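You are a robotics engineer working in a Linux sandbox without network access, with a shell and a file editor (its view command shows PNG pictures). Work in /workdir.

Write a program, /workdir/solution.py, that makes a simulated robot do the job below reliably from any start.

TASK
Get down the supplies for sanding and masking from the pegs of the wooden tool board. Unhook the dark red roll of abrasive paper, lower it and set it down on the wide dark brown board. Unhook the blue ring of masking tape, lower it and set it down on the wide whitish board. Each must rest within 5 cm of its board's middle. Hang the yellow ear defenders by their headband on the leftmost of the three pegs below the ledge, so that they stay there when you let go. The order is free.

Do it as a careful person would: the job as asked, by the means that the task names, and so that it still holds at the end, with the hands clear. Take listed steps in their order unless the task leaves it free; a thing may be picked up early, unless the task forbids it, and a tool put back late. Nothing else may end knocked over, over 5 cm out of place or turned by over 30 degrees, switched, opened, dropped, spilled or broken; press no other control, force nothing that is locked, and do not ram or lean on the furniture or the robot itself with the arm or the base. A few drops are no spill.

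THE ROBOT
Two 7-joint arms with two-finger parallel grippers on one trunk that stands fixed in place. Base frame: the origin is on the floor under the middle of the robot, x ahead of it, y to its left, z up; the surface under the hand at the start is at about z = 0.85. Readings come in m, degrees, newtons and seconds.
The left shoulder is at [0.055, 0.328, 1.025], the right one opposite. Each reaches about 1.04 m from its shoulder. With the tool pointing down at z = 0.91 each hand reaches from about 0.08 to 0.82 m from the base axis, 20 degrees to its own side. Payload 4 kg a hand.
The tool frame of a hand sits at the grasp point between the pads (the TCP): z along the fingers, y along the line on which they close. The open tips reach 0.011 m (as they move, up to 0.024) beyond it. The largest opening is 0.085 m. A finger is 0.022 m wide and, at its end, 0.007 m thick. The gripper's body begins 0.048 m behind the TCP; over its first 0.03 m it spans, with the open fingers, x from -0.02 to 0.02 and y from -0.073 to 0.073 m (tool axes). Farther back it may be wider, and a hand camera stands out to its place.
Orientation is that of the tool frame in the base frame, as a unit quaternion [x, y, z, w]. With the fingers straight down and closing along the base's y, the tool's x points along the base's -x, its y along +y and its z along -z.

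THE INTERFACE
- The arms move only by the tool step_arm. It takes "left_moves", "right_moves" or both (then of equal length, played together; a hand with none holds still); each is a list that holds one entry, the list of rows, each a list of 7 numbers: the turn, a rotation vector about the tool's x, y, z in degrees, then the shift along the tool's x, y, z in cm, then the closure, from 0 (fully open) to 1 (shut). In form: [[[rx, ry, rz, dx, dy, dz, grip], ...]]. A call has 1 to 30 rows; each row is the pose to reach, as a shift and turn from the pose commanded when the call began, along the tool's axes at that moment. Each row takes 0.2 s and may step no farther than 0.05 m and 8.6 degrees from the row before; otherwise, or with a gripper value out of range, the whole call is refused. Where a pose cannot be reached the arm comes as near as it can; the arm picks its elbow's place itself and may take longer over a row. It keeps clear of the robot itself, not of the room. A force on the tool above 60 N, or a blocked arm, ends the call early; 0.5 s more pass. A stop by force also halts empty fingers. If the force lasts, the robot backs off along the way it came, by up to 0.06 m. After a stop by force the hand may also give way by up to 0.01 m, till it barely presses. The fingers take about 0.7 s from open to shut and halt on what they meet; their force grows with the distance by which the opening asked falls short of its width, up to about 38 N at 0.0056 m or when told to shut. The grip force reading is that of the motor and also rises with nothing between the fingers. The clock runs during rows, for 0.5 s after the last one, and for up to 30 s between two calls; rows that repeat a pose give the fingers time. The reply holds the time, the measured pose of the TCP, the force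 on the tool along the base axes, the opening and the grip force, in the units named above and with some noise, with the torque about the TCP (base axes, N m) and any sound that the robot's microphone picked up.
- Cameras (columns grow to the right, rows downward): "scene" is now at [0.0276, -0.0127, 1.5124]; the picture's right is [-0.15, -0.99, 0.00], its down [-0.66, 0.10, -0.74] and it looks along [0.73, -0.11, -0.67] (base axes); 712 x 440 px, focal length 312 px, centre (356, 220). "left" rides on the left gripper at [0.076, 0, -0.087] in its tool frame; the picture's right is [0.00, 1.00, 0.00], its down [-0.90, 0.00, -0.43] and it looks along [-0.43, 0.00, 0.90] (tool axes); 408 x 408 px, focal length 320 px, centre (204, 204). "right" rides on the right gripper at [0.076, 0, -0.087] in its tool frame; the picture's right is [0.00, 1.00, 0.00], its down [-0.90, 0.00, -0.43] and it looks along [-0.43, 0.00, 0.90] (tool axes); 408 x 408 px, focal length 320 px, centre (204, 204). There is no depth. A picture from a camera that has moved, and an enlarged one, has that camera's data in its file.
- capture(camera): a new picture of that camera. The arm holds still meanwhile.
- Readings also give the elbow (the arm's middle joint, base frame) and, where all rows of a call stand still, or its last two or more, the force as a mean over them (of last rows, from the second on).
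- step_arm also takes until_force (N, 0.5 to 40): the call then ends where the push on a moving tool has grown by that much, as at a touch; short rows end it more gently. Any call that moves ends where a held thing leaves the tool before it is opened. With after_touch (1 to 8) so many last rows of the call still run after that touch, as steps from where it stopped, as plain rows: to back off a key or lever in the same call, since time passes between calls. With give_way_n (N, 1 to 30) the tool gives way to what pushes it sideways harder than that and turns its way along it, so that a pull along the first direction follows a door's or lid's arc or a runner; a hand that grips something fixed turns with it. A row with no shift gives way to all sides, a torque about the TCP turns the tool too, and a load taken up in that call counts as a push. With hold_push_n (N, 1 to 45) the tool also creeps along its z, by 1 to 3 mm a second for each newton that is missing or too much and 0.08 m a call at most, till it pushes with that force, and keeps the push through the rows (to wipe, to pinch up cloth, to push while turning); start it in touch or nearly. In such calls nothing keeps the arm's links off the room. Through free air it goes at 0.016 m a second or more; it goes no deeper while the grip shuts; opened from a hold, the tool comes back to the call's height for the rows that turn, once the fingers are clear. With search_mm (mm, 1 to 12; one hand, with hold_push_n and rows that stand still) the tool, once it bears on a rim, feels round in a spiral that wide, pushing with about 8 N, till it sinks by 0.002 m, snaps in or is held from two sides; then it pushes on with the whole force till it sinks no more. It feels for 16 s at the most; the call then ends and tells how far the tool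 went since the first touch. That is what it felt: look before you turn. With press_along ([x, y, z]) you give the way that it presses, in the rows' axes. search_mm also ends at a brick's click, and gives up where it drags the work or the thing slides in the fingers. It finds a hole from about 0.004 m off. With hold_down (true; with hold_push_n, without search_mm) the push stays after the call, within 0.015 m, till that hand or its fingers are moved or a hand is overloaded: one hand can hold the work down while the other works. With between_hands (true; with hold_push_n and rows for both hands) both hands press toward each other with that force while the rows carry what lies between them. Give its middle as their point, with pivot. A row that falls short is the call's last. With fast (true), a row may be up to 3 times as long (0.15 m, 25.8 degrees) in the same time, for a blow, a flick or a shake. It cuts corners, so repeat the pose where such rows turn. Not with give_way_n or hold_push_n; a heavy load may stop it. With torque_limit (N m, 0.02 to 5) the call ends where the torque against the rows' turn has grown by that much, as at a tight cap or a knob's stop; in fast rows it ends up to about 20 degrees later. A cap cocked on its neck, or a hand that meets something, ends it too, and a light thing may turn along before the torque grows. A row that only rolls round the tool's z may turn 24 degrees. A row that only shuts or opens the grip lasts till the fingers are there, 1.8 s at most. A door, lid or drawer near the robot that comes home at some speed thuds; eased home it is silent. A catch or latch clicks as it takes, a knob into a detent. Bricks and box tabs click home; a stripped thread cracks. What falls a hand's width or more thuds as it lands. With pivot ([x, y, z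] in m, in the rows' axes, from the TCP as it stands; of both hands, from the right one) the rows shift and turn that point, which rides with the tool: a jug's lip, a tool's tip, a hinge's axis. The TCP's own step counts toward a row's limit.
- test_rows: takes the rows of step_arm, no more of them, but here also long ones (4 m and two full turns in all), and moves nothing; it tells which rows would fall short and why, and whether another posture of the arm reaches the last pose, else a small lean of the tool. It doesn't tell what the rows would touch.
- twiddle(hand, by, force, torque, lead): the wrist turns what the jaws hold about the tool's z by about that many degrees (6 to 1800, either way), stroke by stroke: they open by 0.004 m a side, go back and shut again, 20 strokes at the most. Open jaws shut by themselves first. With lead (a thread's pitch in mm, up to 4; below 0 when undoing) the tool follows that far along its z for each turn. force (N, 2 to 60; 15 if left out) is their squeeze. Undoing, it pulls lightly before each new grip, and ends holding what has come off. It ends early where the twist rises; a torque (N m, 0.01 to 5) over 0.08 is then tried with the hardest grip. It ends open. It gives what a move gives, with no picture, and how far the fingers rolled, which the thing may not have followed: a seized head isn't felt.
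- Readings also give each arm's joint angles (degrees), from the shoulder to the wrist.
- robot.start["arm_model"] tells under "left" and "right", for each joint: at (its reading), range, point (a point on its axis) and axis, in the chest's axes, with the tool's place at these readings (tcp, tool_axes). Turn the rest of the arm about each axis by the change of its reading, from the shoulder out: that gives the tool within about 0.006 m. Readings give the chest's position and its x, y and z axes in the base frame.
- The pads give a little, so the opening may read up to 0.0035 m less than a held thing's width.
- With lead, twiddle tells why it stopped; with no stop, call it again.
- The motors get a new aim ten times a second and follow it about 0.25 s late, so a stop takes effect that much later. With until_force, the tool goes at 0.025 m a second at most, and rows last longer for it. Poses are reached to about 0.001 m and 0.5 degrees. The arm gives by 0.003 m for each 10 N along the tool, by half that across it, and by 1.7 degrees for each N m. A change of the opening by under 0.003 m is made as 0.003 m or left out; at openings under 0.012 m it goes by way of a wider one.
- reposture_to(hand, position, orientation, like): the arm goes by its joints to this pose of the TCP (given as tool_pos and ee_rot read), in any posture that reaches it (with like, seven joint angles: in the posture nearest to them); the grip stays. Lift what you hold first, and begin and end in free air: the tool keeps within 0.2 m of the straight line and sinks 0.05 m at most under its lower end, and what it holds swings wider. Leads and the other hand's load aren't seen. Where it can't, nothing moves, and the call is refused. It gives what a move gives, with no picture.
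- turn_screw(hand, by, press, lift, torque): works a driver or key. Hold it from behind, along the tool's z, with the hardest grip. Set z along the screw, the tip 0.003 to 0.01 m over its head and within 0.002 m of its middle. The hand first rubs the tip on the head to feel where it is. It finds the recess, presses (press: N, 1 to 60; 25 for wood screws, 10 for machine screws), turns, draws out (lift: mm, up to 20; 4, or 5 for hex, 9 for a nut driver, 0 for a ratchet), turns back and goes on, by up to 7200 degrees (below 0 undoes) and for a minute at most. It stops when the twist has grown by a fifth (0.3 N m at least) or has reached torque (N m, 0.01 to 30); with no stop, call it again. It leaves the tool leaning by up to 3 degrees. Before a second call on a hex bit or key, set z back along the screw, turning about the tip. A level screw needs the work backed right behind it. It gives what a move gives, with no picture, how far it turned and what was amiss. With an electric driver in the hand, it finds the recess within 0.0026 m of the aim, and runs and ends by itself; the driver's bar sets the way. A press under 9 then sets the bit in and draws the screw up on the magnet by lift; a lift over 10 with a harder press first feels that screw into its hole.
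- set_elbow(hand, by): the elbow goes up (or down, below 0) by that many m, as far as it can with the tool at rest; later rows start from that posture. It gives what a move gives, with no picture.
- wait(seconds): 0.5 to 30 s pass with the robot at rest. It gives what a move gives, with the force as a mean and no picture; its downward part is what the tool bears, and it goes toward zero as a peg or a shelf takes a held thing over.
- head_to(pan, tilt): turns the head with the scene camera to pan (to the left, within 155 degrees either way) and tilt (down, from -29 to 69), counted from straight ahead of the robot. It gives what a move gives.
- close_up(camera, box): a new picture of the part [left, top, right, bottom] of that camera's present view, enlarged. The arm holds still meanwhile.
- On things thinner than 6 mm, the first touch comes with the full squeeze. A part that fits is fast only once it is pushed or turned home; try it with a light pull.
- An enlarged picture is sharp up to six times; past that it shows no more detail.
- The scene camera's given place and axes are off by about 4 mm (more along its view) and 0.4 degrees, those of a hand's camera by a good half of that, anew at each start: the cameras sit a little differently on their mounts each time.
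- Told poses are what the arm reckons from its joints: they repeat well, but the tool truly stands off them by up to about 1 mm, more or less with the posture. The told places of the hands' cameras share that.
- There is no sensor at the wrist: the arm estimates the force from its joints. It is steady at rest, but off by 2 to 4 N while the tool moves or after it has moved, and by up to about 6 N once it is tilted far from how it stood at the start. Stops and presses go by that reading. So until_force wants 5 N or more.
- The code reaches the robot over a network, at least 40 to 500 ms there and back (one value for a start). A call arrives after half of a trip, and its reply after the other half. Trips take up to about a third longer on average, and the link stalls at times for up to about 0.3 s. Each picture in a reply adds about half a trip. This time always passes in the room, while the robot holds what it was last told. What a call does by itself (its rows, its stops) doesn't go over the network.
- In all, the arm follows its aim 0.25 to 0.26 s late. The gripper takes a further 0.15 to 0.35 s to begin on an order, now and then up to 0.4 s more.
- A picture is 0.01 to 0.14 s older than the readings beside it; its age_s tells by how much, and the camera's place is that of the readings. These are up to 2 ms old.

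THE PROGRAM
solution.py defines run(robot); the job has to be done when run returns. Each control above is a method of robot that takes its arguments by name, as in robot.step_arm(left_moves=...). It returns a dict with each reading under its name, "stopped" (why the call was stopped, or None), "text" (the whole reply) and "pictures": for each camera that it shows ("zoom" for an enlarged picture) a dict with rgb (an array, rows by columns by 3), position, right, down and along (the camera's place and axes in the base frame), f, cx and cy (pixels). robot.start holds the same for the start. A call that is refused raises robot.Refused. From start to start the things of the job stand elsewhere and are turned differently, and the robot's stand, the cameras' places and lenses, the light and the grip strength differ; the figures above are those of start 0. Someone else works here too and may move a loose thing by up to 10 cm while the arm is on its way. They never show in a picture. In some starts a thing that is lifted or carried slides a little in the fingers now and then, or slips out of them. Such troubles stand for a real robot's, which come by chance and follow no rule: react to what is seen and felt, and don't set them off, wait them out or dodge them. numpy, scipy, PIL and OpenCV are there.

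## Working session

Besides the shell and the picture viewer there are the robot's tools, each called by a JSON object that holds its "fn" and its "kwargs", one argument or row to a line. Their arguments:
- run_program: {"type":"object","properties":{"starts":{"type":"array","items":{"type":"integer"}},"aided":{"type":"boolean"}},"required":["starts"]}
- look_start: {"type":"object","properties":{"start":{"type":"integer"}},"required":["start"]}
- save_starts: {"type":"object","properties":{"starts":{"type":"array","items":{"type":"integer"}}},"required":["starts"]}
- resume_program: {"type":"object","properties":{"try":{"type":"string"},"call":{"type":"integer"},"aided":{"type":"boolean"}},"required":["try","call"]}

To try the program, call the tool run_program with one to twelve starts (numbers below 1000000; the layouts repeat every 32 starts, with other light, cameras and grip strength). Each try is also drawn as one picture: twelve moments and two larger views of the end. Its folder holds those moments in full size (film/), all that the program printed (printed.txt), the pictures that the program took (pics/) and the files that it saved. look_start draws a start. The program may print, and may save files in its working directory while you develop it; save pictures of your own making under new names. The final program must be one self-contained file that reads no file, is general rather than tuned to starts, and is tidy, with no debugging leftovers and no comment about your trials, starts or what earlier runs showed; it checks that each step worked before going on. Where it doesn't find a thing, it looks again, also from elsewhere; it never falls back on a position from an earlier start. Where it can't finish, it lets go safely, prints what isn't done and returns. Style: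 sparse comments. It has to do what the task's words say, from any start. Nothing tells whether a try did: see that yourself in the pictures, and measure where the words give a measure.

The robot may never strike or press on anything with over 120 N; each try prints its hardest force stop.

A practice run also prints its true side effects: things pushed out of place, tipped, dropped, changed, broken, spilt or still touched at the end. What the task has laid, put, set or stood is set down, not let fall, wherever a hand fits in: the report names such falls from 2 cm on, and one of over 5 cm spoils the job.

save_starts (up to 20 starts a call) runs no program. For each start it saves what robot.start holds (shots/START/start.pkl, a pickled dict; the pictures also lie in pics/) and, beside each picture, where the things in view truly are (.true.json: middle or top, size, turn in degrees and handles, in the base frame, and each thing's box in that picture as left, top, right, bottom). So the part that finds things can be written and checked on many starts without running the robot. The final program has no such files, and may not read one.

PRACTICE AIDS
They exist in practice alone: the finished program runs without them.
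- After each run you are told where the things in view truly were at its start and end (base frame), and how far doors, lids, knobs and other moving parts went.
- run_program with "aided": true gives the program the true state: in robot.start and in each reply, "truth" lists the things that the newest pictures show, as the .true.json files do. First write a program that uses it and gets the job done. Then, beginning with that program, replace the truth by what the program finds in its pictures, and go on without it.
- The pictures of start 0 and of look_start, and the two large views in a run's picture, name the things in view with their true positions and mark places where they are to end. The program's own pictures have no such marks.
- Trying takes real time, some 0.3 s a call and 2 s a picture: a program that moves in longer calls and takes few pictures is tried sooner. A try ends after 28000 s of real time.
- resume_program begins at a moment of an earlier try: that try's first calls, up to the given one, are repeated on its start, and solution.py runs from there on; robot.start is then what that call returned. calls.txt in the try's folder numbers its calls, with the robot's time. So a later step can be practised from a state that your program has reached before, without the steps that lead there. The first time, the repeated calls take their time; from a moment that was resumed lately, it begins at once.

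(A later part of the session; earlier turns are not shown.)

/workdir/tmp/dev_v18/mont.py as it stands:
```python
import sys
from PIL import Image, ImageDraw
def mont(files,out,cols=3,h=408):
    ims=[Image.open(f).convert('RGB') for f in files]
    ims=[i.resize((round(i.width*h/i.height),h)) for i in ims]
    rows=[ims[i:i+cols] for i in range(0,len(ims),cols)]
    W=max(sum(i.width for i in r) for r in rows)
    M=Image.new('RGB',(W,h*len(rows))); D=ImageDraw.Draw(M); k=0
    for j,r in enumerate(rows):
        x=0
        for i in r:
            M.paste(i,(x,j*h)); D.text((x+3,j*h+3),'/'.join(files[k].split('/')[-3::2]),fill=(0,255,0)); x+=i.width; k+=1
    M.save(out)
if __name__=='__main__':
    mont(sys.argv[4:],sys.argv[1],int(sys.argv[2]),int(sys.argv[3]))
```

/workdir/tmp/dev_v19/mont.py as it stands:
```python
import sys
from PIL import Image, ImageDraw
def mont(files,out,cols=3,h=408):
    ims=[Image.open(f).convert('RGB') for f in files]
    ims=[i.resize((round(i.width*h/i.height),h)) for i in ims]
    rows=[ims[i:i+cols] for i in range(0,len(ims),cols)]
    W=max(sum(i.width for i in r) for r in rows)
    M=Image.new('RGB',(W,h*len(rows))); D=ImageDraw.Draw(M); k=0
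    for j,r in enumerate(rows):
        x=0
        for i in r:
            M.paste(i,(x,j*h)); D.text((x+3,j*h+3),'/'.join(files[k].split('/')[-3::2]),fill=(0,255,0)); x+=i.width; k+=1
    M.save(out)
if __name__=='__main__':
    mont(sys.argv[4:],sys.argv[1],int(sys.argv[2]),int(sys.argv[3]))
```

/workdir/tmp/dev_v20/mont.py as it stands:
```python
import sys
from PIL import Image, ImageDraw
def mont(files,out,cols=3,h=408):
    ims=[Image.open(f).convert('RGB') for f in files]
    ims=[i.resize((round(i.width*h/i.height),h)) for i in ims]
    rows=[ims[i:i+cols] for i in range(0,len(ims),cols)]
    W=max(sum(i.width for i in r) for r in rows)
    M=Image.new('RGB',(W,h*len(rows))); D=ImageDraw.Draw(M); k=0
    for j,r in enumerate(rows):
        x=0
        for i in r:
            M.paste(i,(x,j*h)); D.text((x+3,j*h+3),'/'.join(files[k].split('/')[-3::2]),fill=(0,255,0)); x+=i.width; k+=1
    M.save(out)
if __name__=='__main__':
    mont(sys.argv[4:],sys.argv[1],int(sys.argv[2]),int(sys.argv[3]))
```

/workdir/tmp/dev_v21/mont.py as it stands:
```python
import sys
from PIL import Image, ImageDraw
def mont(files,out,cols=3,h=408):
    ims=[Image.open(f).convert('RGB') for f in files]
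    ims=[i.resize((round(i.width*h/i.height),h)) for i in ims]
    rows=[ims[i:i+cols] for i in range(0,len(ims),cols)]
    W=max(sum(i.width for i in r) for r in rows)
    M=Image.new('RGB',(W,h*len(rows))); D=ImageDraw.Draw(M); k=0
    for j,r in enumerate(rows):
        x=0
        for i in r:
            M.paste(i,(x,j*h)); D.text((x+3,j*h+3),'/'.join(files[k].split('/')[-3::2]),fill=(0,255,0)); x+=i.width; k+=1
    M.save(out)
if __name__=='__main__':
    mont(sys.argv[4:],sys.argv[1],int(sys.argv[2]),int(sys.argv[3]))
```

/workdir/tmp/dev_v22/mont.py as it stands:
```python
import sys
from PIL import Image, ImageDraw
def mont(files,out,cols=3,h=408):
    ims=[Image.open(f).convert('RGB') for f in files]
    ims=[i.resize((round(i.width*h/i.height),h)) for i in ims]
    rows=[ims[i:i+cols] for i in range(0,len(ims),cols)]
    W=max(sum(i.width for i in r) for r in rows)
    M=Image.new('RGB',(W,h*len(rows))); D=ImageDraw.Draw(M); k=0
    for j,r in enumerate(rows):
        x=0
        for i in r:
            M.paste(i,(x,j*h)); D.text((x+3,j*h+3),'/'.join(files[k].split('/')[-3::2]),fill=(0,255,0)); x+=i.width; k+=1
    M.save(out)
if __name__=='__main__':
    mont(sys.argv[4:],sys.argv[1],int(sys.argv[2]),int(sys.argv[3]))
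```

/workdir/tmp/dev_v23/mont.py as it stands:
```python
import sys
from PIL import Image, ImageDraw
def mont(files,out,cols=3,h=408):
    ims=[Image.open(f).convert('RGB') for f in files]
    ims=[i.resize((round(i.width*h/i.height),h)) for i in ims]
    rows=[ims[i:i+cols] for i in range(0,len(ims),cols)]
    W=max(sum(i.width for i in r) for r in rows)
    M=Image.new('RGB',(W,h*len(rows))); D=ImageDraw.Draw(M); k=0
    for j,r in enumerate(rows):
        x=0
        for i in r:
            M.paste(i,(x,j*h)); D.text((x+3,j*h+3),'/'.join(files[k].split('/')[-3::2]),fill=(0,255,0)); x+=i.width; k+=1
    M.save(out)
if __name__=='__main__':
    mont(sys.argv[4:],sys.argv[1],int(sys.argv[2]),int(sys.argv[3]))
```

{"fn": "run_program", "kwargs": {
  "starts": [1017,1013,1022,1014,1021,1026,1029,1030,1033,1036,1039,1042],
  "aided": false
}}

```text
start 1017: the program ran to its end; ended at 253 s after 110 calls; force stops 0; side effects: none; picture: runs/039_start1017/film.png
truly, at the start (base frame, m): abrasive roll middle [0.92, -0.25, 1.207], turned -78.0 degrees; walnut board middle [0.469, -0.477, 0.861], turned 175.0 degrees; masking tape middle [0.922, 0.0, 1.194], turned -103.0 degrees; ash board middle [0.55, -0.17, 0.86], turned -96.0 degrees; ear defenders middle [0.319, -0.238, 0.891], turned -105.0 degrees; left peg top [0.96, 0.0, 1.229], turned -90.0 degrees; walnut offcut middle [0.33, 0.32, 0.862], turned -90.0 degrees; walnut block middle [0.43, 0.38, 0.867], turned -96.0 degrees; ash offcut middle [0.265, 0.29, 0.862], turned -60.0 degrees; ash block middle [0.45, 0.52, 0.867], turned -82.0 degrees; left dowel middle [0.57, 0.2, 0.898], slid to 0.0 (shut 0.0, open 0.014); dowelled rail middle [0.57, 0.13, 0.87], turned -90.0 degrees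; right dowel middle [0.57, 0.06, 0.898], slid to 0.0 (shut 0.0, open 0.014); felt polishing block middle [0.7, -0.32, 0.871], turned -57.0 degrees; middle bench drawer middle [0.429, -0.375, 0.695], slid to 0.0 (shut 0.0, open 0.36); sanding block middle [0.68, -0.15, 0.865], turned -73.0 degrees
truly, at the end (base frame, m): abrasive roll middle [0.47, -0.477, 0.89], turned 164.0 degrees; walnut board middle [0.469, -0.477, 0.861], turned 175.0 degrees; masking tape middle [0.553, -0.168, 0.882], turned -89.0 degrees; ash board middle [0.55, -0.17, 0.86], turned -96.0 degrees; ear defenders middle [0.944, 0.001, 1.142], turned -92.0 degrees; left peg top [0.96, 0.0, 1.229], turned -90.0 degrees; walnut offcut middle [0.33, 0.32, 0.862], turned -90.0 degrees; ash offcut middle [0.265, 0.29, 0.862], turned -60.0 degrees; walnut block middle [0.43, 0.38, 0.867], turned -96.0 degrees; ash block middle [0.45, 0.52, 0.867], turned -82.0 degrees
truly, parts that move: left dowel slides from 0 (shut) to 14 (open) mm: 0 at the start, 0 to 0 on the way, 0 at the end; right dowel slides from 0 (shut) to 14 (open) mm: 0 at the start, 0 to 0 on the way, 0 at the end; middle bench drawer slides from 0 (shut) to 360 (open) mm: 0 at the start, 0 to 0 on the way, 0 at the end
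All done.

start 1013: the program ran to its end; ended at 217 s after 104 calls; force stops 0; side effects: none; picture: runs/039_start1013/film.png
truly, at the start (base frame, m): abrasive roll middle [0.97, -0.1, 1.207], turned -78.0 degrees; walnut board middle [0.405, -0.275, 0.861], turned -146.0 degrees; masking tape middle [0.972, 0.15, 1.194], turned -103.0 degrees; ash board middle [0.6, -0.02, 0.86], turned -96.0 degrees; ear defenders middle [0.397, 0.142, 0.891], turned 26.0 degrees; left peg top [1.01, 0.15, 1.229], turned -90.0 degrees; ash offcut middle [0.315, 0.44, 0.862], turned -60.0 degrees; walnut offcut middle [0.38, 0.47, 0.862], turned -90.0 degrees; left dowel middle [0.62, 0.35, 0.898], slid to 0.0 (shut 0.0, open 0.014); walnut block middle [0.48, 0.53, 0.867], turned -96.0 degrees; right dowel middle [0.62, 0.21, 0.898], slid to 0.0 (shut 0.0, open 0.014); dowelled rail middle [0.62, 0.28, 0.87], turned -90.0 degrees; oak rail middle [0.57, -0.55, 0.865], turned -97.0 degrees; drill guard middle [0.652, 0.652, 1.189], turned to 0.0 degrees (shut 0.0, open 100.0); ash block middle [0.5, 0.67, 0.867], turned -82.0 degrees; left bench drawer middle [0.479, 0.365, 0.695], slid to 0.0 (shut 0.0, open 0.36)
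truly, at the end (base frame, m): abrasive roll middle [0.408, -0.276, 0.89], turned -155.0 degrees; walnut board middle [0.405, -0.275, 0.861], turned -146.0 degrees; masking tape middle [0.605, -0.02, 0.882], turned -90.0 degrees; ash board middle [0.6, -0.02, 0.86], turned -96.0 degrees; ear defenders middle [0.992, 0.151, 1.143], turned -95.0 degrees; left peg top [1.01, 0.15, 1.229], turned -90.0 degrees; ash offcut middle [0.315, 0.44, 0.862], turned -60.0 degrees; walnut offcut middle [0.38, 0.47, 0.862], turned -90.0 degrees; walnut block middle [0.48, 0.53, 0.867], turned -96.0 degrees; drill guard middle [0.652, 0.652, 1.189], turned to 0.0 degrees (shut 0.0, open 100.0); drill stop button middle [0.634, 0.634, 1.325], slid to -0.0 (shut 0.0, open 0.004); oak rail middle [0.57, -0.55, 0.865], turned -97.0 degrees; ash block middle [0.5, 0.67, 0.867], turned -82.0 degrees
truly, parts that move: left dowel slides from 0 (shut) to 14 (open) mm: 0 at the start, 0 to 0 on the way, 0 at the end; right dowel slides from 0 (shut) to 14 (open) mm: 0 at the start, 0 to 0 on the way, 0 at the end; drill guard turns from 0 (shut) to 100 (open) degrees: 0 at the start, 0 to 0 on the way, 0 at the end; left bench drawer slides from 0 (shut) to 360 (open) mm: 0 at the start, 0 to 0 on the way, 0 at the end; drill stop button slides from 0 (shut) to 4 (open) mm: -0 at the start, -0 to -0 on the way, -0 at the end; drill chuck turns from 0 (shut) to 360 (open) degrees: 0 at the start, 0 to 0 on the way, 0 at the end; drill feed lever turns from 0 (shut) to 100 (open) degrees: -0 at the start, -0 to -0 on the way, -0 at the end; middle bench drawer slides from 0 (shut) to 360 (open) mm: 0 at the start, 0 to 0 on the way, 0 at the end
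All done.

start 1022: the program ran to its end; ended at 207 s after 101 calls; force stops 0; side effects: none; picture: runs/039_start1022/film.png
truly, at the start (base frame, m): abrasive roll middle [0.92, -0.35, 1.207], turned -78.0 degrees; walnut board middle [0.406, -0.481, 0.861], turned -89.0 degrees; masking tape middle [0.922, -0.1, 1.194], turned -103.0 degrees; ash board middle [0.55, -0.27, 0.86], turned -96.0 degrees; ear defenders middle [0.311, -0.016, 0.891], turned -10.0 degrees; left peg top [0.96, -0.1, 1.229], turned -90.0 degrees; walnut block middle [0.43, 0.28, 0.867], turned -96.0 degrees; ash block middle [0.45, 0.42, 0.867], turned -82.0 degrees; walnut offcut middle [0.33, 0.22, 0.862], turned -90.0 degrees; ash offcut middle [0.265, 0.19, 0.862], turned -60.0 degrees; left dowel middle [0.57, 0.1, 0.898], slid to 0.0 (shut 0.0, open 0.014); sanding block middle [0.68, -0.25, 0.865], turned -73.0 degrees; right dowel middle [0.57, -0.04, 0.898], slid to 0.0 (shut 0.0, open 0.014); felt polishing block middle [0.7, -0.42, 0.871], turned -57.0 degrees; dowelled rail middle [0.57, 0.03, 0.87], turned -90.0 degrees
truly, at the end (base frame, m): abrasive roll middle [0.411, -0.482, 0.89], turned -99.0 degrees; walnut board middle [0.406, -0.481, 0.861], turned -89.0 degrees; masking tape middle [0.554, -0.266, 0.882], turned -82.0 degrees; ash board middle [0.55, -0.27, 0.86], turned -96.0 degrees; ear defenders middle [0.943, -0.1, 1.142], turned -83.0 degrees; left peg top [0.96, -0.1, 1.229], turned -90.0 degrees; ash block middle [0.45, 0.42, 0.867], turned -82.0 degrees; walnut block middle [0.43, 0.28, 0.867], turned -96.0 degrees; walnut offcut middle [0.33, 0.22, 0.862], turned -90.0 degrees; ash offcut middle [0.265, 0.19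, 0.862], turned -60.0 degrees
truly, parts that move: left dowel slides from 0 (shut) to 14 (open) mm: 0 at the start, 0 to 0 on the way, 0 at the end; right dowel slides from 0 (shut) to 14 (open) mm: 0 at the start, 0 to 0 on the way, 0 at the end; middle bench drawer slides from 0 (shut) to 360 (open) mm: 0 at the start, 0 to 0 on the way, 0 at the end; left bench drawer slides from 0 (shut) to 360 (open) mm: 0 at the start, 0 to 0 on the way, 0 at the end
All done.

start 1014: the program ran to its end; ended at 355 s after 169 calls; force stops 0; side effects: none; picture: runs/039_start1014/film.png
truly, at the start (base frame, m): abrasive roll middle [0.92, -0.25, 1.207], turned -78.0 degrees; walnut board middle [0.405, -0.463, 0.861], turned 167.0 degrees; masking tape middle [0.922, 0.0, 1.194], turned -103.0 degrees; ash board middle [0.475, -0.226, 0.86], turned -1.0 degrees; ear defenders middle [0.343, 0.039, 0.891], turned 144.0 degrees; left peg top [0.96, 0.0, 1.229], turned -90.0 degrees; walnut offcut middle [0.33, 0.32, 0.862], turned -90.0 degrees; walnut block middle [0.43, 0.38, 0.867], turned -96.0 degrees; ash offcut middle [0.265, 0.29, 0.862], turned -60.0 degrees; ash block middle [0.45, 0.52, 0.867], turned -82.0 degrees; left dowel middle [0.57, 0.2, 0.898], slid to 0.0 (shut 0.0, open 0.014); dowelled rail middle [0.57, 0.13, 0.87], turned -90.0 degrees; right dowel middle [0.57, 0.06, 0.898], slid to 0.0 (shut 0.0, open 0.014); felt polishing block middle [0.7, -0.32, 0.871], turned -57.0 degrees; middle bench drawer middle [0.429, -0.375, 0.695], slid to 0.0 (shut 0.0, open 0.36); sanding block middle [0.68, -0.15, 0.865], turned -73.0 degrees
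truly, at the end (base frame, m): abrasive roll middle [0.406, -0.468, 0.89], turned 157.0 degrees; walnut board middle [0.405, -0.463, 0.861], turned 167.0 degrees; masking tape middle [0.478, -0.222, 0.882], turned 10.0 degrees; ash board middle [0.475, -0.226, 0.86], turned -1.0 degrees; ear defenders middle [0.94, 0.0, 1.144], turned -94.0 degrees; left peg top [0.96, 0.0, 1.229], turned -90.0 degrees; walnut offcut middle [0.33, 0.32, 0.862], turned -90.0 degrees; ash offcut middle [0.265, 0.29, 0.862], turned -60.0 degrees; walnut block middle [0.43, 0.38, 0.867], turned -96.0 degrees; ash block middle [0.45, 0.52, 0.867], turned -82.0 degrees
truly, parts that move: left dowel slides from 0 (shut) to 14 (open) mm: 0 at the start, 0 to 0 on the way, 0 at the end; right dowel slides from 0 (shut) to 14 (open) mm: 0 at the start, 0 to 0 on the way, 0 at the end; middle bench drawer slides from 0 (shut) to 360 (open) mm: 0 at the start, 0 to 0 on the way, 0 at the end; left bench drawer slides from 0 (shut) to 360 (open) mm: 0 at the start, 0 to 0 on the way, 0 at the end
ear defenders onto the leftmost peg: they have turned too far in the fingers
ear defenders onto the leftmost peg: it slipped out of the fingers
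ear defenders onto the leftmost peg: they have turned too far in the fingers
All done.

start 1021: the program ran to its end; ended at 215 s after 102 calls; force stops 0; side effects: none; picture: runs/039_start1021/film.png
truly, at the start (base frame, m): abrasive roll middle [0.92, -0.25, 1.207], turned -78.0 degrees; walnut board middle [0.426, -0.417, 0.861], turned 6.0 degrees; masking tape middle [0.922, 0.0, 1.194], turned -103.0 degrees; ash board middle [0.498, -0.206, 0.86], turned -92.0 degrees; ear defenders middle [0.352, 0.118, 0.891], turned 70.0 degrees; left peg top [0.96, 0.0, 1.229], turned -90.0 degrees; walnut offcut middle [0.33, 0.32, 0.862], turned -90.0 degrees; walnut block middle [0.43, 0.38, 0.867], turned -96.0 degrees; drill guard middle [0.602, 0.502, 1.189], turned to 0.0 degrees (shut 0.0, open 100.0); ash offcut middle [0.265, 0.29, 0.862], turned -60.0 degrees; drill chuck middle [0.65, 0.5, 1.192], turned to 0.0 degrees (shut 0.0, open 360.0); ash block middle [0.45, 0.52, 0.867], turned -82.0 degrees; left dowel middle [0.57, 0.2, 0.898], slid to 0.0 (shut 0.0, open 0.014); drill quill middle [0.65, 0.5, 1.284], slid to -0.0 (shut 0.0, open 0.06); dowelled rail middle [0.57, 0.13, 0.87], turned -90.0 degrees; drill feed lever middle [0.674, 0.422, 1.376], turned to -0.0 degrees (shut 0.0, open 100.0)
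truly, at the end (base frame, m): abrasive roll middle [0.425, -0.42, 0.89], turned 173.0 degrees; walnut board middle [0.426, -0.417, 0.861], turned 6.0 degrees; masking tape middle [0.499, -0.208, 0.882], turned -83.0 degrees; ash board middle [0.498, -0.206, 0.86], turned -92.0 degrees; ear defenders middle [0.94, -0.001, 1.143], turned -84.0 degrees; left peg top [0.96, 0.0, 1.229], turned -90.0 degrees; drill guard middle [0.602, 0.502, 1.189], turned to 0.0 degrees (shut 0.0, open 100.0); walnut offcut middle [0.33, 0.32, 0.862], turned -90.0 degrees; ash offcut middle [0.265, 0.29, 0.862], turned -60.0 degrees; walnut block middle [0.43, 0.38, 0.867], turned -96.0 degrees; ash block middle [0.45, 0.52, 0.867], turned -82.0 degrees; drill chuck middle [0.65, 0.5, 1.192], turned to 0.0 degrees (shut 0.0, open 360.0); drill quill middle [0.65, 0.5, 1.284], slid to -0.0 (shut 0.0, open 0.06)
truly, parts that move: drill guard turns from 0 (shut) to 100 (open) degrees: 0 at the start, 0 to 0 on the way, 0 at the end; drill chuck turns from 0 (shut) to 360 (open) degrees: 0 at the start, 0 to 0 on the way, 0 at the end; left dowel slides from 0 (shut) to 14 (open) mm: 0 at the start, 0 to 0 on the way, 0 at the end; drill quill slides from 0 (shut) to 60 (open) mm: -0 at the start, -0 to -0 on the way, -0 at the end; drill feed lever turns from 0 (shut) to 100 (open) degrees: -0 at the start, -0 to -0 on the way, -0 at the end; middle bench drawer slides from 0 (shut) to 360 (open) mm: 0 at the start, 0 to 0 on the way, 0 at the end; left bench drawer slides from 0 (shut) to 360 (open) mm: 0 at the start, 0 to 0 on the way, 0 at the end; right dowel slides from 0 (shut) to 14 (open) mm: 0 at the start, 0 to 0 on the way, 0 at the end
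All done.

start 1026: the program ran to its end; ended at 206 s after 101 calls; force stops 0; side effects: none; picture: runs/039_start1026/film.png
truly, at the start (base frame, m): abrasive roll middle [0.92, 0.05, 1.207], turned -78.0 degrees; walnut board middle [0.391, -0.124, 0.861], turned 35.0 degrees; masking tape middle [0.922, 0.3, 1.194], turned -103.0 degrees; ash board middle [0.55, 0.13, 0.86], turned -96.0 degrees; ear defenders middle [0.324, 0.146, 0.891], turned 158.0 degrees; left peg top [0.96, 0.3, 1.229], turned -90.0 degrees; right dowel middle [0.57, 0.36, 0.898], slid to 0.0 (shut 0.0, open 0.014); oak rail middle [0.52, -0.4, 0.865], turned -97.0 degrees; dowelled rail middle [0.57, 0.43, 0.87], turned -90.0 degrees; left dowel middle [0.57, 0.5, 0.898], slid to 0.0 (shut 0.0, open 0.014); glue brush middle [0.62, -0.38, 0.857], turned -90.0 degrees; ash offcut middle [0.265, 0.59, 0.862], turned -60.0 degrees; walnut offcut middle [0.33, 0.62, 0.862], turned -90.0 degrees; wood shaving middle [0.49, -0.6, 0.852], turned -128.0 degrees; wooden mallet middle [0.7, 0.41, 0.88], turned -87.0 degrees; glue pot middle [0.7, -0.34, 0.873], turned -90.0 degrees
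truly, at the end (base frame, m): abrasive roll middle [0.394, -0.125, 0.89], turned -155.0 degrees; walnut board middle [0.391, -0.124, 0.861], turned 35.0 degrees; masking tape middle [0.553, 0.131, 0.882], turned -89.0 degrees; ash board middle [0.55, 0.13, 0.86], turned -96.0 degrees; ear defenders middle [0.944, 0.3, 1.143], turned -90.0 degrees; left peg top [0.96, 0.3, 1.229], turned -90.0 degrees; ash offcut middle [0.265, 0.59, 0.862], turned -60.0 degrees; walnut offcut middle [0.33, 0.62, 0.862], turned -90.0 degrees; oak rail middle [0.52, -0.4, 0.865], turned -97.0 degrees; left dowel middle [0.57, 0.5, 0.898], slid to 0.0 (shut 0.0, open 0.014); right dowel middle [0.57, 0.36, 0.898], slid to 0.0 (shut 0.0, open 0.014); walnut block middle [0.43, 0.68, 0.867], turned -96.0 degrees; wood shaving middle [0.49, -0.6, 0.852], turned -128.0 degrees; dowelled rail middle [0.57, 0.43, 0.87], turned -90.0 degrees
truly, parts that move: right dowel slides from 0 (shut) to 14 (open) mm: 0 at the start, 0 to 0 on the way, 0 at the end; left dowel slides from 0 (shut) to 14 (open) mm: 0 at the start, 0 to 0 on the way, 0 at the end; middle bench drawer slides from 0 (shut) to 360 (open) mm: 0 at the start, 0 to 0 on the way, 0 at the end
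All done.

start 1029: the program ran to its end; ended at 221 s after 102 calls; force stops 0; side effects: none; picture: runs/039_start1029/film.png
truly, at the start (base frame, m): abrasive roll middle [0.92, -0.35, 1.207], turned -78.0 degrees; walnut board middle [0.502, -0.569, 0.861], turned 8.0 degrees; masking tape middle [0.922, -0.1, 1.194], turned -103.0 degrees; ash board middle [0.55, -0.27, 0.86], turned -96.0 degrees; ear defenders middle [0.324, -0.156, 0.891], turned -30.0 degrees; left peg top [0.96, -0.1, 1.229], turned -90.0 degrees; walnut block middle [0.43, 0.28, 0.867], turned -96.0 degrees; ash block middle [0.45, 0.42, 0.867], turned -82.0 degrees; walnut offcut middle [0.33, 0.22, 0.862], turned -90.0 degrees; ash offcut middle [0.265, 0.19, 0.862], turned -60.0 degrees; left dowel middle [0.57, 0.1, 0.898], slid to 0.0 (shut 0.0, open 0.014); sanding block middle [0.68, -0.25, 0.865], turned -73.0 degrees; right dowel middle [0.57, -0.04, 0.898], slid to 0.0 (shut 0.0, open 0.014); felt polishing block middle [0.7, -0.42, 0.871], turned -57.0 degrees; dowelled rail middle [0.57, 0.03, 0.87], turned -90.0 degrees
truly, at the end (base frame, m): abrasive roll middle [0.504, -0.57, 0.89], turned 178.0 degrees; walnut board middle [0.502, -0.569, 0.861], turned 9.0 degrees; masking tape middle [0.552, -0.27, 0.882], turned -84.0 degrees; ash board middle [0.55, -0.27, 0.86], turned -96.0 degrees; ear defenders middle [0.934, -0.101, 1.144], turned -87.0 degrees; left peg top [0.96, -0.1, 1.229], turned -90.0 degrees; ash block middle [0.45, 0.42, 0.867], turned -82.0 degrees; walnut block middle [0.43, 0.28, 0.867], turned -96.0 degrees; walnut offcut middle [0.33, 0.22, 0.862], turned -90.0 degrees; ash offcut middle [0.265, 0.19, 0.862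], turned -60.0 degrees
truly, parts that move: left dowel slides from 0 (shut) to 14 (open) mm: 0 at the start, 0 to 0 on the way, 0 at the end; right dowel slides from 0 (shut) to 14 (open) mm: 0 at the start, 0 to 0 on the way, 0 at the end; middle bench drawer slides from 0 (shut) to 360 (open) mm: 0 at the start, 0 to 0 on the way, 0 at the end; left bench drawer slides from 0 (shut) to 360 (open) mm: 0 at the start, 0 to 0 on the way, 0 at the end
All done.

start 1030: the program ran to its end; ended at 227 s after 111 calls; force stops 0; side effects: none; picture: runs/039_start1030/film.png
truly, at the start (base frame, m): abrasive roll middle [0.92, -0.25, 1.207], turned -78.0 degrees; walnut board middle [0.483, -0.413, 0.861], turned -13.0 degrees; masking tape middle [0.922, 0.0, 1.194], turned -103.0 degrees; ash board middle [0.55, -0.17, 0.86], turned -96.0 degrees; ear defenders middle [0.35, -0.239, 0.891], turned 91.0 degrees; left peg top [0.96, 0.0, 1.229], turned -90.0 degrees; walnut offcut middle [0.33, 0.32, 0.862], turned -90.0 degrees; walnut block middle [0.43, 0.38, 0.867], turned -96.0 degrees; drill guard middle [0.602, 0.502, 1.189], turned to 0.0 degrees (shut 0.0, open 100.0); ash offcut middle [0.265, 0.29, 0.862], turned -60.0 degrees; ash block middle [0.45, 0.52, 0.867], turned -82.0 degrees; left dowel middle [0.57, 0.2, 0.898], slid to 0.0 (shut 0.0, open 0.014); dowelled rail middle [0.57, 0.13, 0.87], turned -90.0 degrees; felt polishing block middle [0.7, -0.32, 0.871], turned -57.0 degrees; middle bench drawer middle [0.429, -0.375, 0.695], slid to 0.0 (shut 0.0, open 0.36); sanding block middle [0.68, -0.15, 0.865], turned -73.0 degrees
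truly, at the end (base frame, m): abrasive roll middle [0.486, -0.413, 0.89], turned -23.0 degrees; walnut board middle [0.483, -0.413, 0.861], turned -13.0 degrees; masking tape middle [0.55, -0.171, 0.882], turned -90.0 degrees; ash board middle [0.55, -0.17, 0.86], turned -96.0 degrees; ear defenders middle [0.947, 0.001, 1.143], turned -95.0 degrees; left peg top [0.96, 0.0, 1.229], turned -90.0 degrees; drill guard middle [0.602, 0.502, 1.189], turned to 0.0 degrees (shut 0.0, open 100.0); walnut offcut middle [0.33, 0.32, 0.862], turned -90.0 degrees; ash offcut middle [0.265, 0.29, 0.862], turned -60.0 degrees; walnut block middle [0.43, 0.38, 0.867], turned -96.0 degrees; ash block middle [0.45, 0.52, 0.867], turned -82.0 degrees
truly, parts that move: drill guard turns from 0 (shut) to 100 (open) degrees: 0 at the start, 0 to 0 on the way, 0 at the end; left dowel slides from 0 (shut) to 14 (open) mm: 0 at the start, 0 to 0 on the way, 0 at the end; middle bench drawer slides from 0 (shut) to 360 (open) mm: 0 at the start, 0 to 0 on the way, 0 at the end; left bench drawer slides from 0 (shut) to 360 (open) mm: 0 at the start, 0 to 0 on the way, 0 at the end
All done.

start 1033: the program ran to its end; ended at 217 s after 100 calls; force stops 0; side effects: none; picture: runs/039_start1033/film.png
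truly, at the start (base frame, m): abrasive roll middle [0.92, 0.0, 1.207], turned -78.0 degrees; walnut board middle [0.459, -0.192, 0.861], turned 77.0 degrees; masking tape middle [0.922, 0.25, 1.194], turned -103.0 degrees; ash board middle [0.507, 0.106, 0.86], turned -80.0 degrees; ear defenders middle [0.307, 0.265, 0.891], turned -19.0 degrees; left peg top [0.96, 0.25, 1.229], turned -90.0 degrees; right dowel middle [0.57, 0.31, 0.898], slid to 0.0 (shut 0.0, open 0.014); oak rail middle [0.52, -0.45, 0.865], turned -97.0 degrees; left dowel middle [0.57, 0.45, 0.898], slid to 0.0 (shut 0.0, open 0.014); dowelled rail middle [0.57, 0.38, 0.87], turned -90.0 degrees; ash offcut middle [0.265, 0.54, 0.862], turned -60.0 degrees; walnut offcut middle [0.33, 0.57, 0.862], turned -90.0 degrees; glue brush middle [0.62, -0.43, 0.857], turned -90.0 degrees; walnut block middle [0.43, 0.63, 0.867], turned -96.0 degrees; wooden mallet middle [0.7, 0.36, 0.88], turned -87.0 degrees; glue pot middle [0.7, -0.39, 0.873], turned -90.0 degrees
truly, at the end (base frame, m): abrasive roll middle [0.462, -0.193, 0.89], turned -113.0 degrees; walnut board middle [0.459, -0.192, 0.861], turned 77.0 degrees; masking tape middle [0.51, 0.106, 0.882], turned -71.0 degrees; ash board middle [0.507, 0.106, 0.86], turned -80.0 degrees; ear defenders middle [0.938, 0.25, 1.144], turned -87.0 degrees; left peg top [0.96, 0.25, 1.229], turned -90.0 degrees; ash offcut middle [0.265, 0.54, 0.862], turned -60.0 degrees; walnut offcut middle [0.33, 0.57, 0.862], turned -90.0 degrees; walnut block middle [0.43, 0.63, 0.867], turned -96.0 degrees; oak rail middle [0.52, -0.45, 0.865], turned -97.0 degrees; left dowel middle [0.57, 0.45, 0.898], slid to 0.0 (shut 0.0, open 0.014); right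 dowel middle [0.57, 0.31, 0.898], slid to 0.0 (shut 0.0, open 0.014); dowelled rail middle [0.57, 0.38, 0.87], turned -90.0 degrees; wood shaving middle [0.49, -0.65, 0.852], turned -128.0 degrees
truly, parts that move: right dowel slides from 0 (shut) to 14 (open) mm: 0 at the start, 0 to 0 on the way, 0 at the end; left dowel slides from 0 (shut) to 14 (open) mm: 0 at the start, 0 to 0 on the way, 0 at the end; middle bench drawer slides from 0 (shut) to 360 (open) mm: 0 at the start, 0 to 0 on the way, 0 at the end; left bench drawer slides from 0 (shut) to 360 (open) mm: 0 at the start, 0 to 0 on the way, 0 at the end; drill feed lever turns from 0 (shut) to 100 (open) degrees: -0 at the start, -0 to -0 on the way, -0 at the end
All done.

start 1036: the program ran to its end; ended at 208 s after 101 calls; force stops 0; side effects: none; picture: runs/039_start1036/film.png
truly, at the start (base frame, m): abrasive roll middle [0.97, 0.0, 1.207], turned -78.0 degrees; walnut board middle [0.417, -0.225, 0.861], turned 19.0 degrees; masking tape middle [0.972, 0.25, 1.194], turned -103.0 degrees; ash board middle [0.519, 0.05, 0.86], turned 168.0 degrees; ear defenders middle [0.443, 0.294, 0.891], turned -99.0 degrees; left peg top [1.01, 0.25, 1.229], turned -90.0 degrees; right dowel middle [0.62, 0.31, 0.898], slid to 0.0 (shut 0.0, open 0.014); ash offcut middle [0.315, 0.54, 0.862], turned -60.0 degrees; oak rail middle [0.57, -0.45, 0.865], turned -97.0 degrees; walnut offcut middle [0.38, 0.57, 0.862], turned -90.0 degrees; left dowel middle [0.62, 0.45, 0.898], slid to 0.0 (shut 0.0, open 0.014); dowelled rail middle [0.62, 0.38, 0.87], turned -90.0 degrees; walnut block middle [0.48, 0.63, 0.867], turned -96.0 degrees; glue brush middle [0.67, -0.43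, 0.857], turned -90.0 degrees
truly, at the end (base frame, m): abrasive roll middle [0.418, -0.226, 0.89], turned 7.0 degrees; walnut board middle [0.417, -0.225, 0.861], turned 19.0 degrees; masking tape middle [0.518, 0.047, 0.882], turned 177.0 degrees; ash board middle [0.519, 0.05, 0.86], turned 168.0 degrees; ear defenders middle [0.992, 0.249, 1.143], turned -89.0 degrees; left peg top [1.01, 0.25, 1.229], turned -90.0 degrees; ash offcut middle [0.315, 0.54, 0.862], turned -60.0 degrees; walnut offcut middle [0.38, 0.57, 0.862], turned -90.0 degrees; walnut block middle [0.48, 0.63, 0.867], turned -96.0 degrees; oak rail middle [0.57, -0.45, 0.865], turned -97.0 degrees
truly, parts that move: right dowel slides from 0 (shut) to 14 (open) mm: 0 at the start, 0 to 0 on the way, 0 at the end; left dowel slides from 0 (shut) to 14 (open) mm: 0 at the start, 0 to 0 on the way, 0 at the end; middle bench drawer slides from 0 (shut) to 360 (open) mm: 0 at the start, 0 to 0 on the way, 0 at the end; left bench drawer slides from 0 (shut) to 360 (open) mm: 0 at the start, 0 to 0 on the way, 0 at the end; drill feed lever turns from 0 (shut) to 100 (open) degrees: -0 at the start, -0 to -0 on the way, -0 at the end
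All done.

start 1039: the program ran to its end; ended at 216 s after 100 calls; force stops 0; side effects: none; picture: runs/039_start1039/film.png
truly, at the start (base frame, m): abrasive roll middle [0.97, -0.1, 1.207], turned -78.0 degrees; walnut board middle [0.419, -0.266, 0.861], turned 99.0 degrees; masking tape middle [0.972, 0.15, 1.194], turned -103.0 degrees; ash board middle [0.533, -0.042, 0.86], turned -178.0 degrees; ear defenders middle [0.372, 0.241, 0.891], turned 144.0 degrees; left peg top [1.01, 0.15, 1.229], turned -90.0 degrees; ash offcut middle [0.315, 0.44, 0.862], turned -60.0 degrees; walnut offcut middle [0.38, 0.47, 0.862], turned -90.0 degrees; left dowel middle [0.62, 0.35, 0.898], slid to 0.0 (shut 0.0, open 0.014); walnut block middle [0.48, 0.53, 0.867], turned -96.0 degrees; right dowel middle [0.62, 0.21, 0.898], slid to 0.0 (shut 0.0, open 0.014); dowelled rail middle [0.62, 0.28, 0.87], turned -90.0 degrees; oak rail middle [0.57, -0.55, 0.865], turned -97.0 degrees; ash block middle [0.5, 0.67, 0.867], turned -82.0 degrees; left bench drawer middle [0.479, 0.365, 0.695], slid to 0.0 (shut 0.0, open 0.36); glue brush middle [0.67, -0.53, 0.857], turned -90.0 degrees
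truly, at the end (base frame, m): abrasive roll middle [0.424, -0.26, 0.89], turned -91.0 degrees; walnut board middle [0.419, -0.266, 0.861], turned 99.0 degrees; masking tape middle [0.535, -0.046, 0.882], turned -164.0 degrees; ash board middle [0.533, -0.042, 0.86], turned -178.0 degrees; ear defenders middle [0.993, 0.15, 1.143], turned -88.0 degrees; left peg top [1.01, 0.15, 1.229], turned -90.0 degrees; ash offcut middle [0.315, 0.44, 0.862], turned -60.0 degrees; walnut offcut middle [0.38, 0.47, 0.862], turned -90.0 degrees; walnut block middle [0.48, 0.53, 0.867], turned -96.0 degrees; drill guard middle [0.652, 0.652, 1.189], turned to 0.0 degrees (shut 0.0, open 100.0); drill stop button middle [0.634, 0.634, 1.325], slid to -0.0 (shut 0.0, open 0.004); oak rail middle [0.57, -0.55, 0.865], turned -97.0 degrees; ash block middle [0.5, 0.67, 0.867], turned -82.0 degrees; drill start button middle [0.634, 0.666, 1.325], slid to -0.0 (shut 0.0, open 0.004)
truly, parts that move: left dowel slides from 0 (shut) to 14 (open) mm: 0 at the start, 0 to 0 on the way, 0 at the end; right dowel slides from 0 (shut) to 14 (open) mm: 0 at the start, 0 to 0 on the way, 0 at the end; left bench drawer slides from 0 (shut) to 360 (open) mm: 0 at the start, 0 to 0 on the way, 0 at the end; drill guard turns from 0 (shut) to 100 (open) degrees: 0 at the start, 0 to 0 on the way, 0 at the end; drill stop button slides from 0 (shut) to 4 (open) mm: -0 at the start, -0 to -0 on the way, -0 at the end; drill start button slides from 0 (shut) to 4 (open) mm: -0 at the start, -0 to -0 on the way, -0 at the end; drill chuck turns from 0 (shut) to 360 (open) degrees: 0 at the start, 0 to 0 on the way, 0 at the end; drill feed lever turns from 0 (shut) to 100 (open) degrees: -0 at the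 start, -0 to -0 on the way, -0 at the end
All done.

start 1042: the program ran to its end; ended at 258 s after 111 calls; force stops 0; side effects: none; picture: runs/039_start1042/film.png
truly, at the start (base frame, m): abrasive roll middle [0.92, -0.25, 1.207], turned -78.0 degrees; walnut board middle [0.395, -0.416, 0.861], turned 174.0 degrees; masking tape middle [0.922, 0.0, 1.194], turned -103.0 degrees; ash board middle [0.418, -0.232, 0.86], turned 179.0 degrees; ear defenders middle [0.362, -0.005, 0.891], turned 143.0 degrees; left peg top [0.96, 0.0, 1.229], turned -90.0 degrees; walnut offcut middle [0.33, 0.32, 0.862], turned -90.0 degrees; walnut block middle [0.43, 0.38, 0.867], turned -96.0 degrees; drill guard middle [0.602, 0.502, 1.189], turned to 0.0 degrees (shut 0.0, open 100.0); ash offcut middle [0.265, 0.29, 0.862], turned -60.0 degrees; drill chuck middle [0.65, 0.5, 1.192], turned to 0.0 degrees (shut 0.0, open 360.0); ash block middle [0.45, 0.52, 0.867], turned -82.0 degrees; left dowel middle [0.57, 0.2, 0.898], slid to 0.0 (shut 0.0, open 0.014); dowelled rail middle [0.57, 0.13, 0.87], turned -90.0 degrees; drill feed lever middle [0.674, 0.422, 1.376], turned to -0.0 degrees (shut 0.0, open 100.0); felt polishing block middle [0.7, -0.32, 0.871], turned -57.0 degrees
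truly, at the end (base frame, m): abrasive roll middle [0.393, -0.419, 0.89], turned 163.0 degrees; walnut board middle [0.395, -0.416, 0.861], turned 173.0 degrees; masking tape middle [0.42, -0.229, 0.882], turned 6.0 degrees; ash board middle [0.418, -0.232, 0.86], turned 179.0 degrees; ear defenders middle [0.941, 0.001, 1.144], turned -95.0 degrees; left peg top [0.96, 0.0, 1.229], turned -90.0 degrees; drill guard middle [0.602, 0.502, 1.189], turned to 0.0 degrees (shut 0.0, open 100.0); walnut offcut middle [0.33, 0.32, 0.862], turned -90.0 degrees; ash offcut middle [0.265, 0.29, 0.862], turned -60.0 degrees; walnut block middle [0.43, 0.38, 0.867], turned -96.0 degrees; ash block middle [0.45, 0.52, 0.867], turned -82.0 degrees; drill chuck middle [0.65, 0.5, 1.192], turned to 0.0 degrees (shut 0.0, open 360.0); drill feed lever middle [0.674, 0.422, 1.376], turned to -0.0 degrees (shut 0.0, open 100.0)
truly, parts that move: drill guard turns from 0 (shut) to 100 (open) degrees: 0 at the start, 0 to 0 on the way, 0 at the end; drill chuck turns from 0 (shut) to 360 (open) degrees: 0 at the start, 0 to 0 on the way, 0 at the end; left dowel slides from 0 (shut) to 14 (open) mm: 0 at the start, 0 to 0 on the way, 0 at the end; drill feed lever turns from 0 (shut) to 100 (open) degrees: -0 at the start, -0 to -0 on the way, -0 at the end; middle bench drawer slides from 0 (shut) to 360 (open) mm: 0 at the start, 0 to 0 on the way, 0 at the end; right dowel slides from 0 (shut) to 14 (open) mm: 0 at the start, 0 to 0 on the way, 0 at the end; left bench drawer slides from 0 (shut) to 360 (open) mm: 0 at the start, 0 to 0 on the way, 0 at the end
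All done.
```

```bash
cd /workdir/runs/039_start1014/pics && python3 /workdir/dev/mont.py /workdir/tmp/m14.png 8 200 $(ls *.png | awk -F_ '$1>=90' | grep -v zoom); cd /workdir && python3 dev/mont.py tmp/ends.png 4 260 $(for r in runs/039_start*; do ls $r/film/*.png | tail -1; done); cmp solution.py runs/039_start1014/solution.py && echo same
```

```text
same
```

View /workdir/tmp/m14.png

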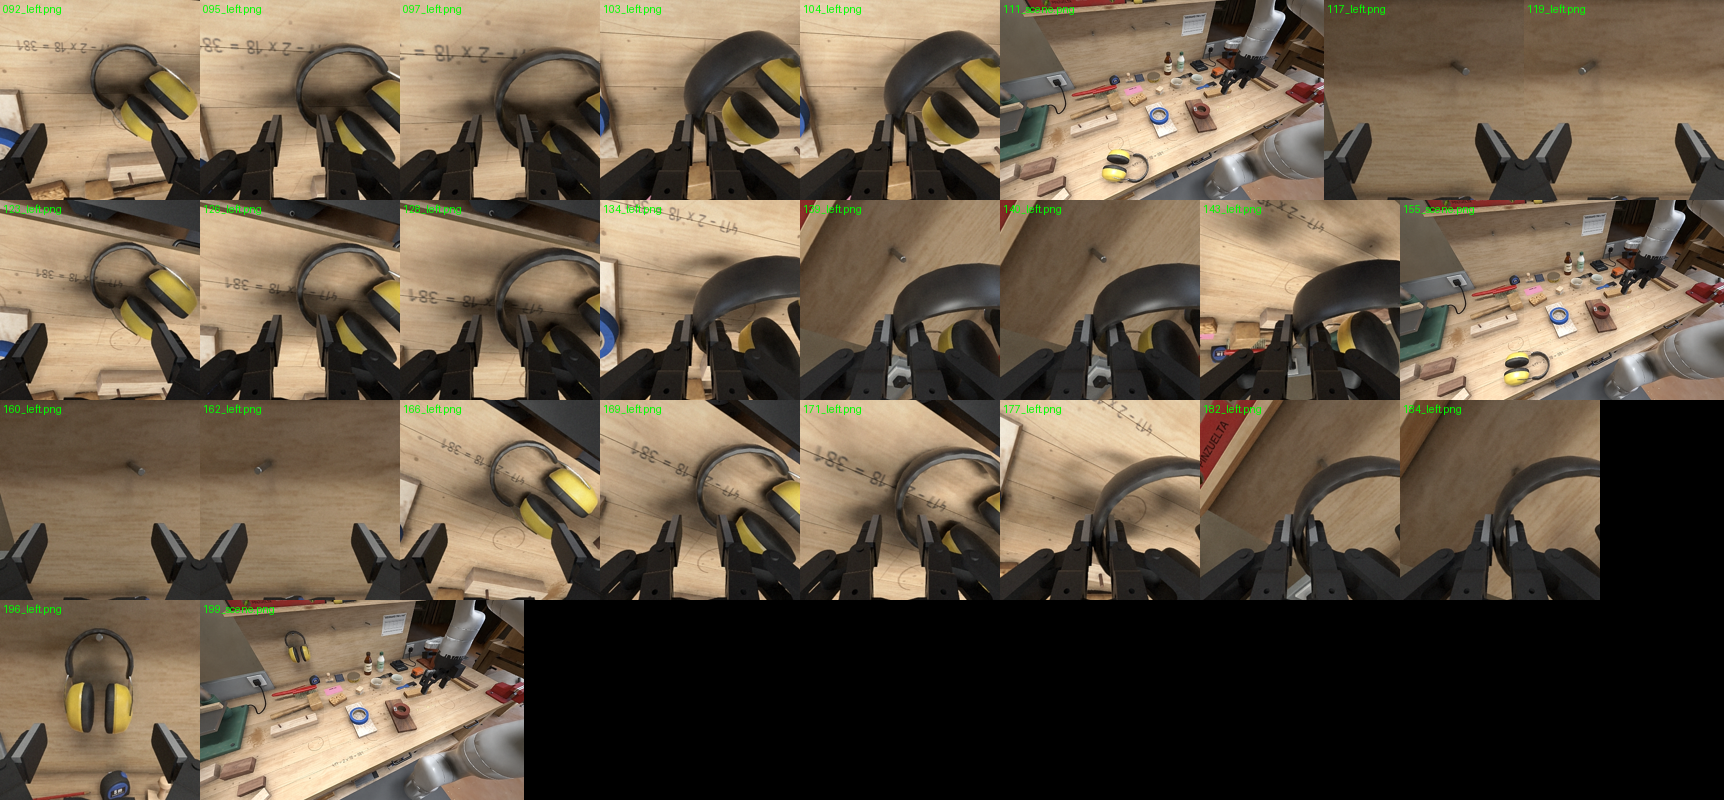

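View /workdir/tmp/ends.png

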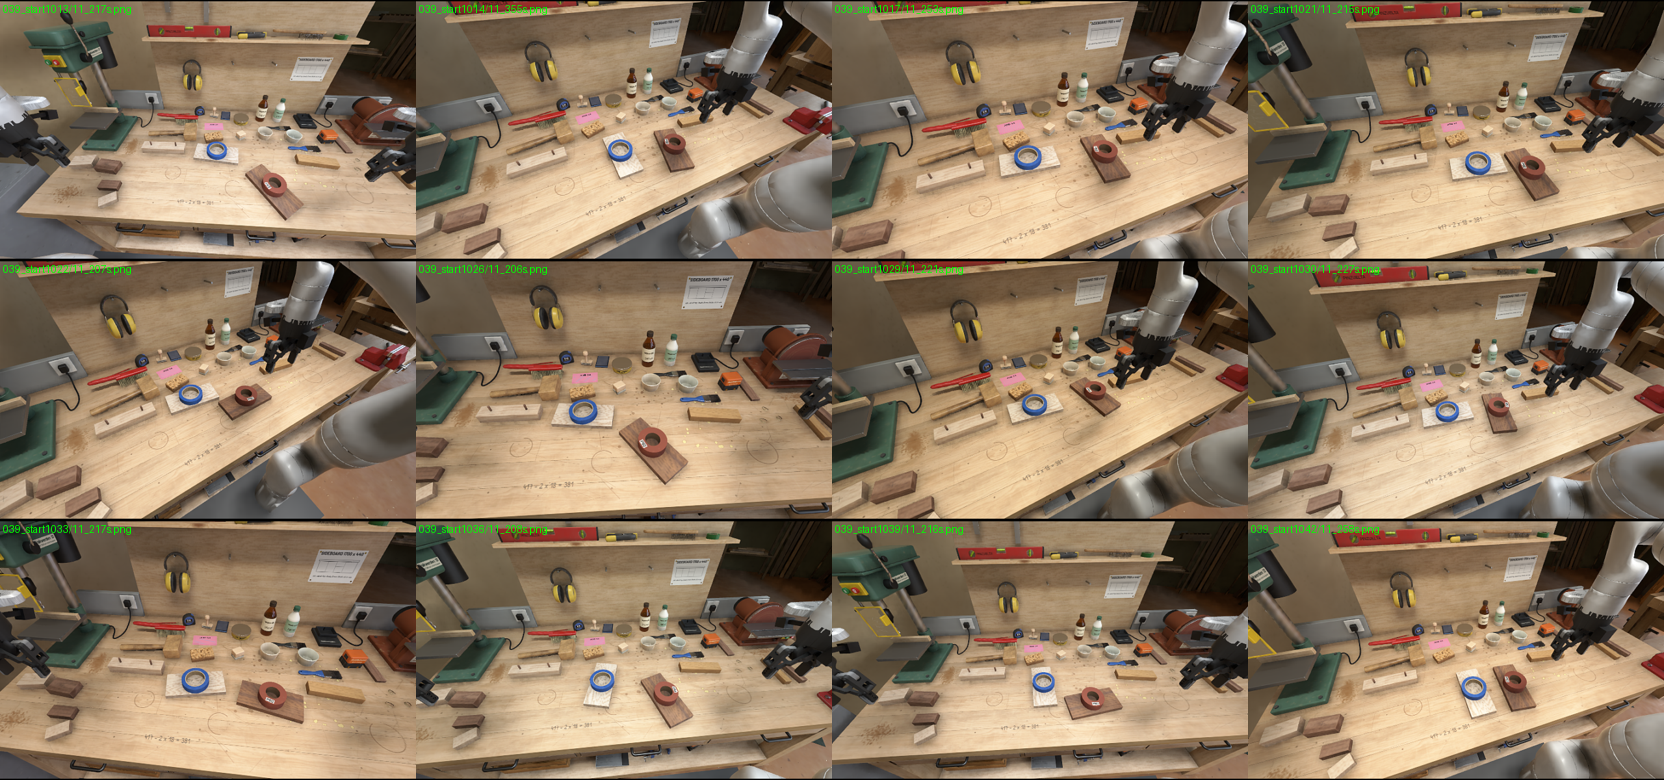

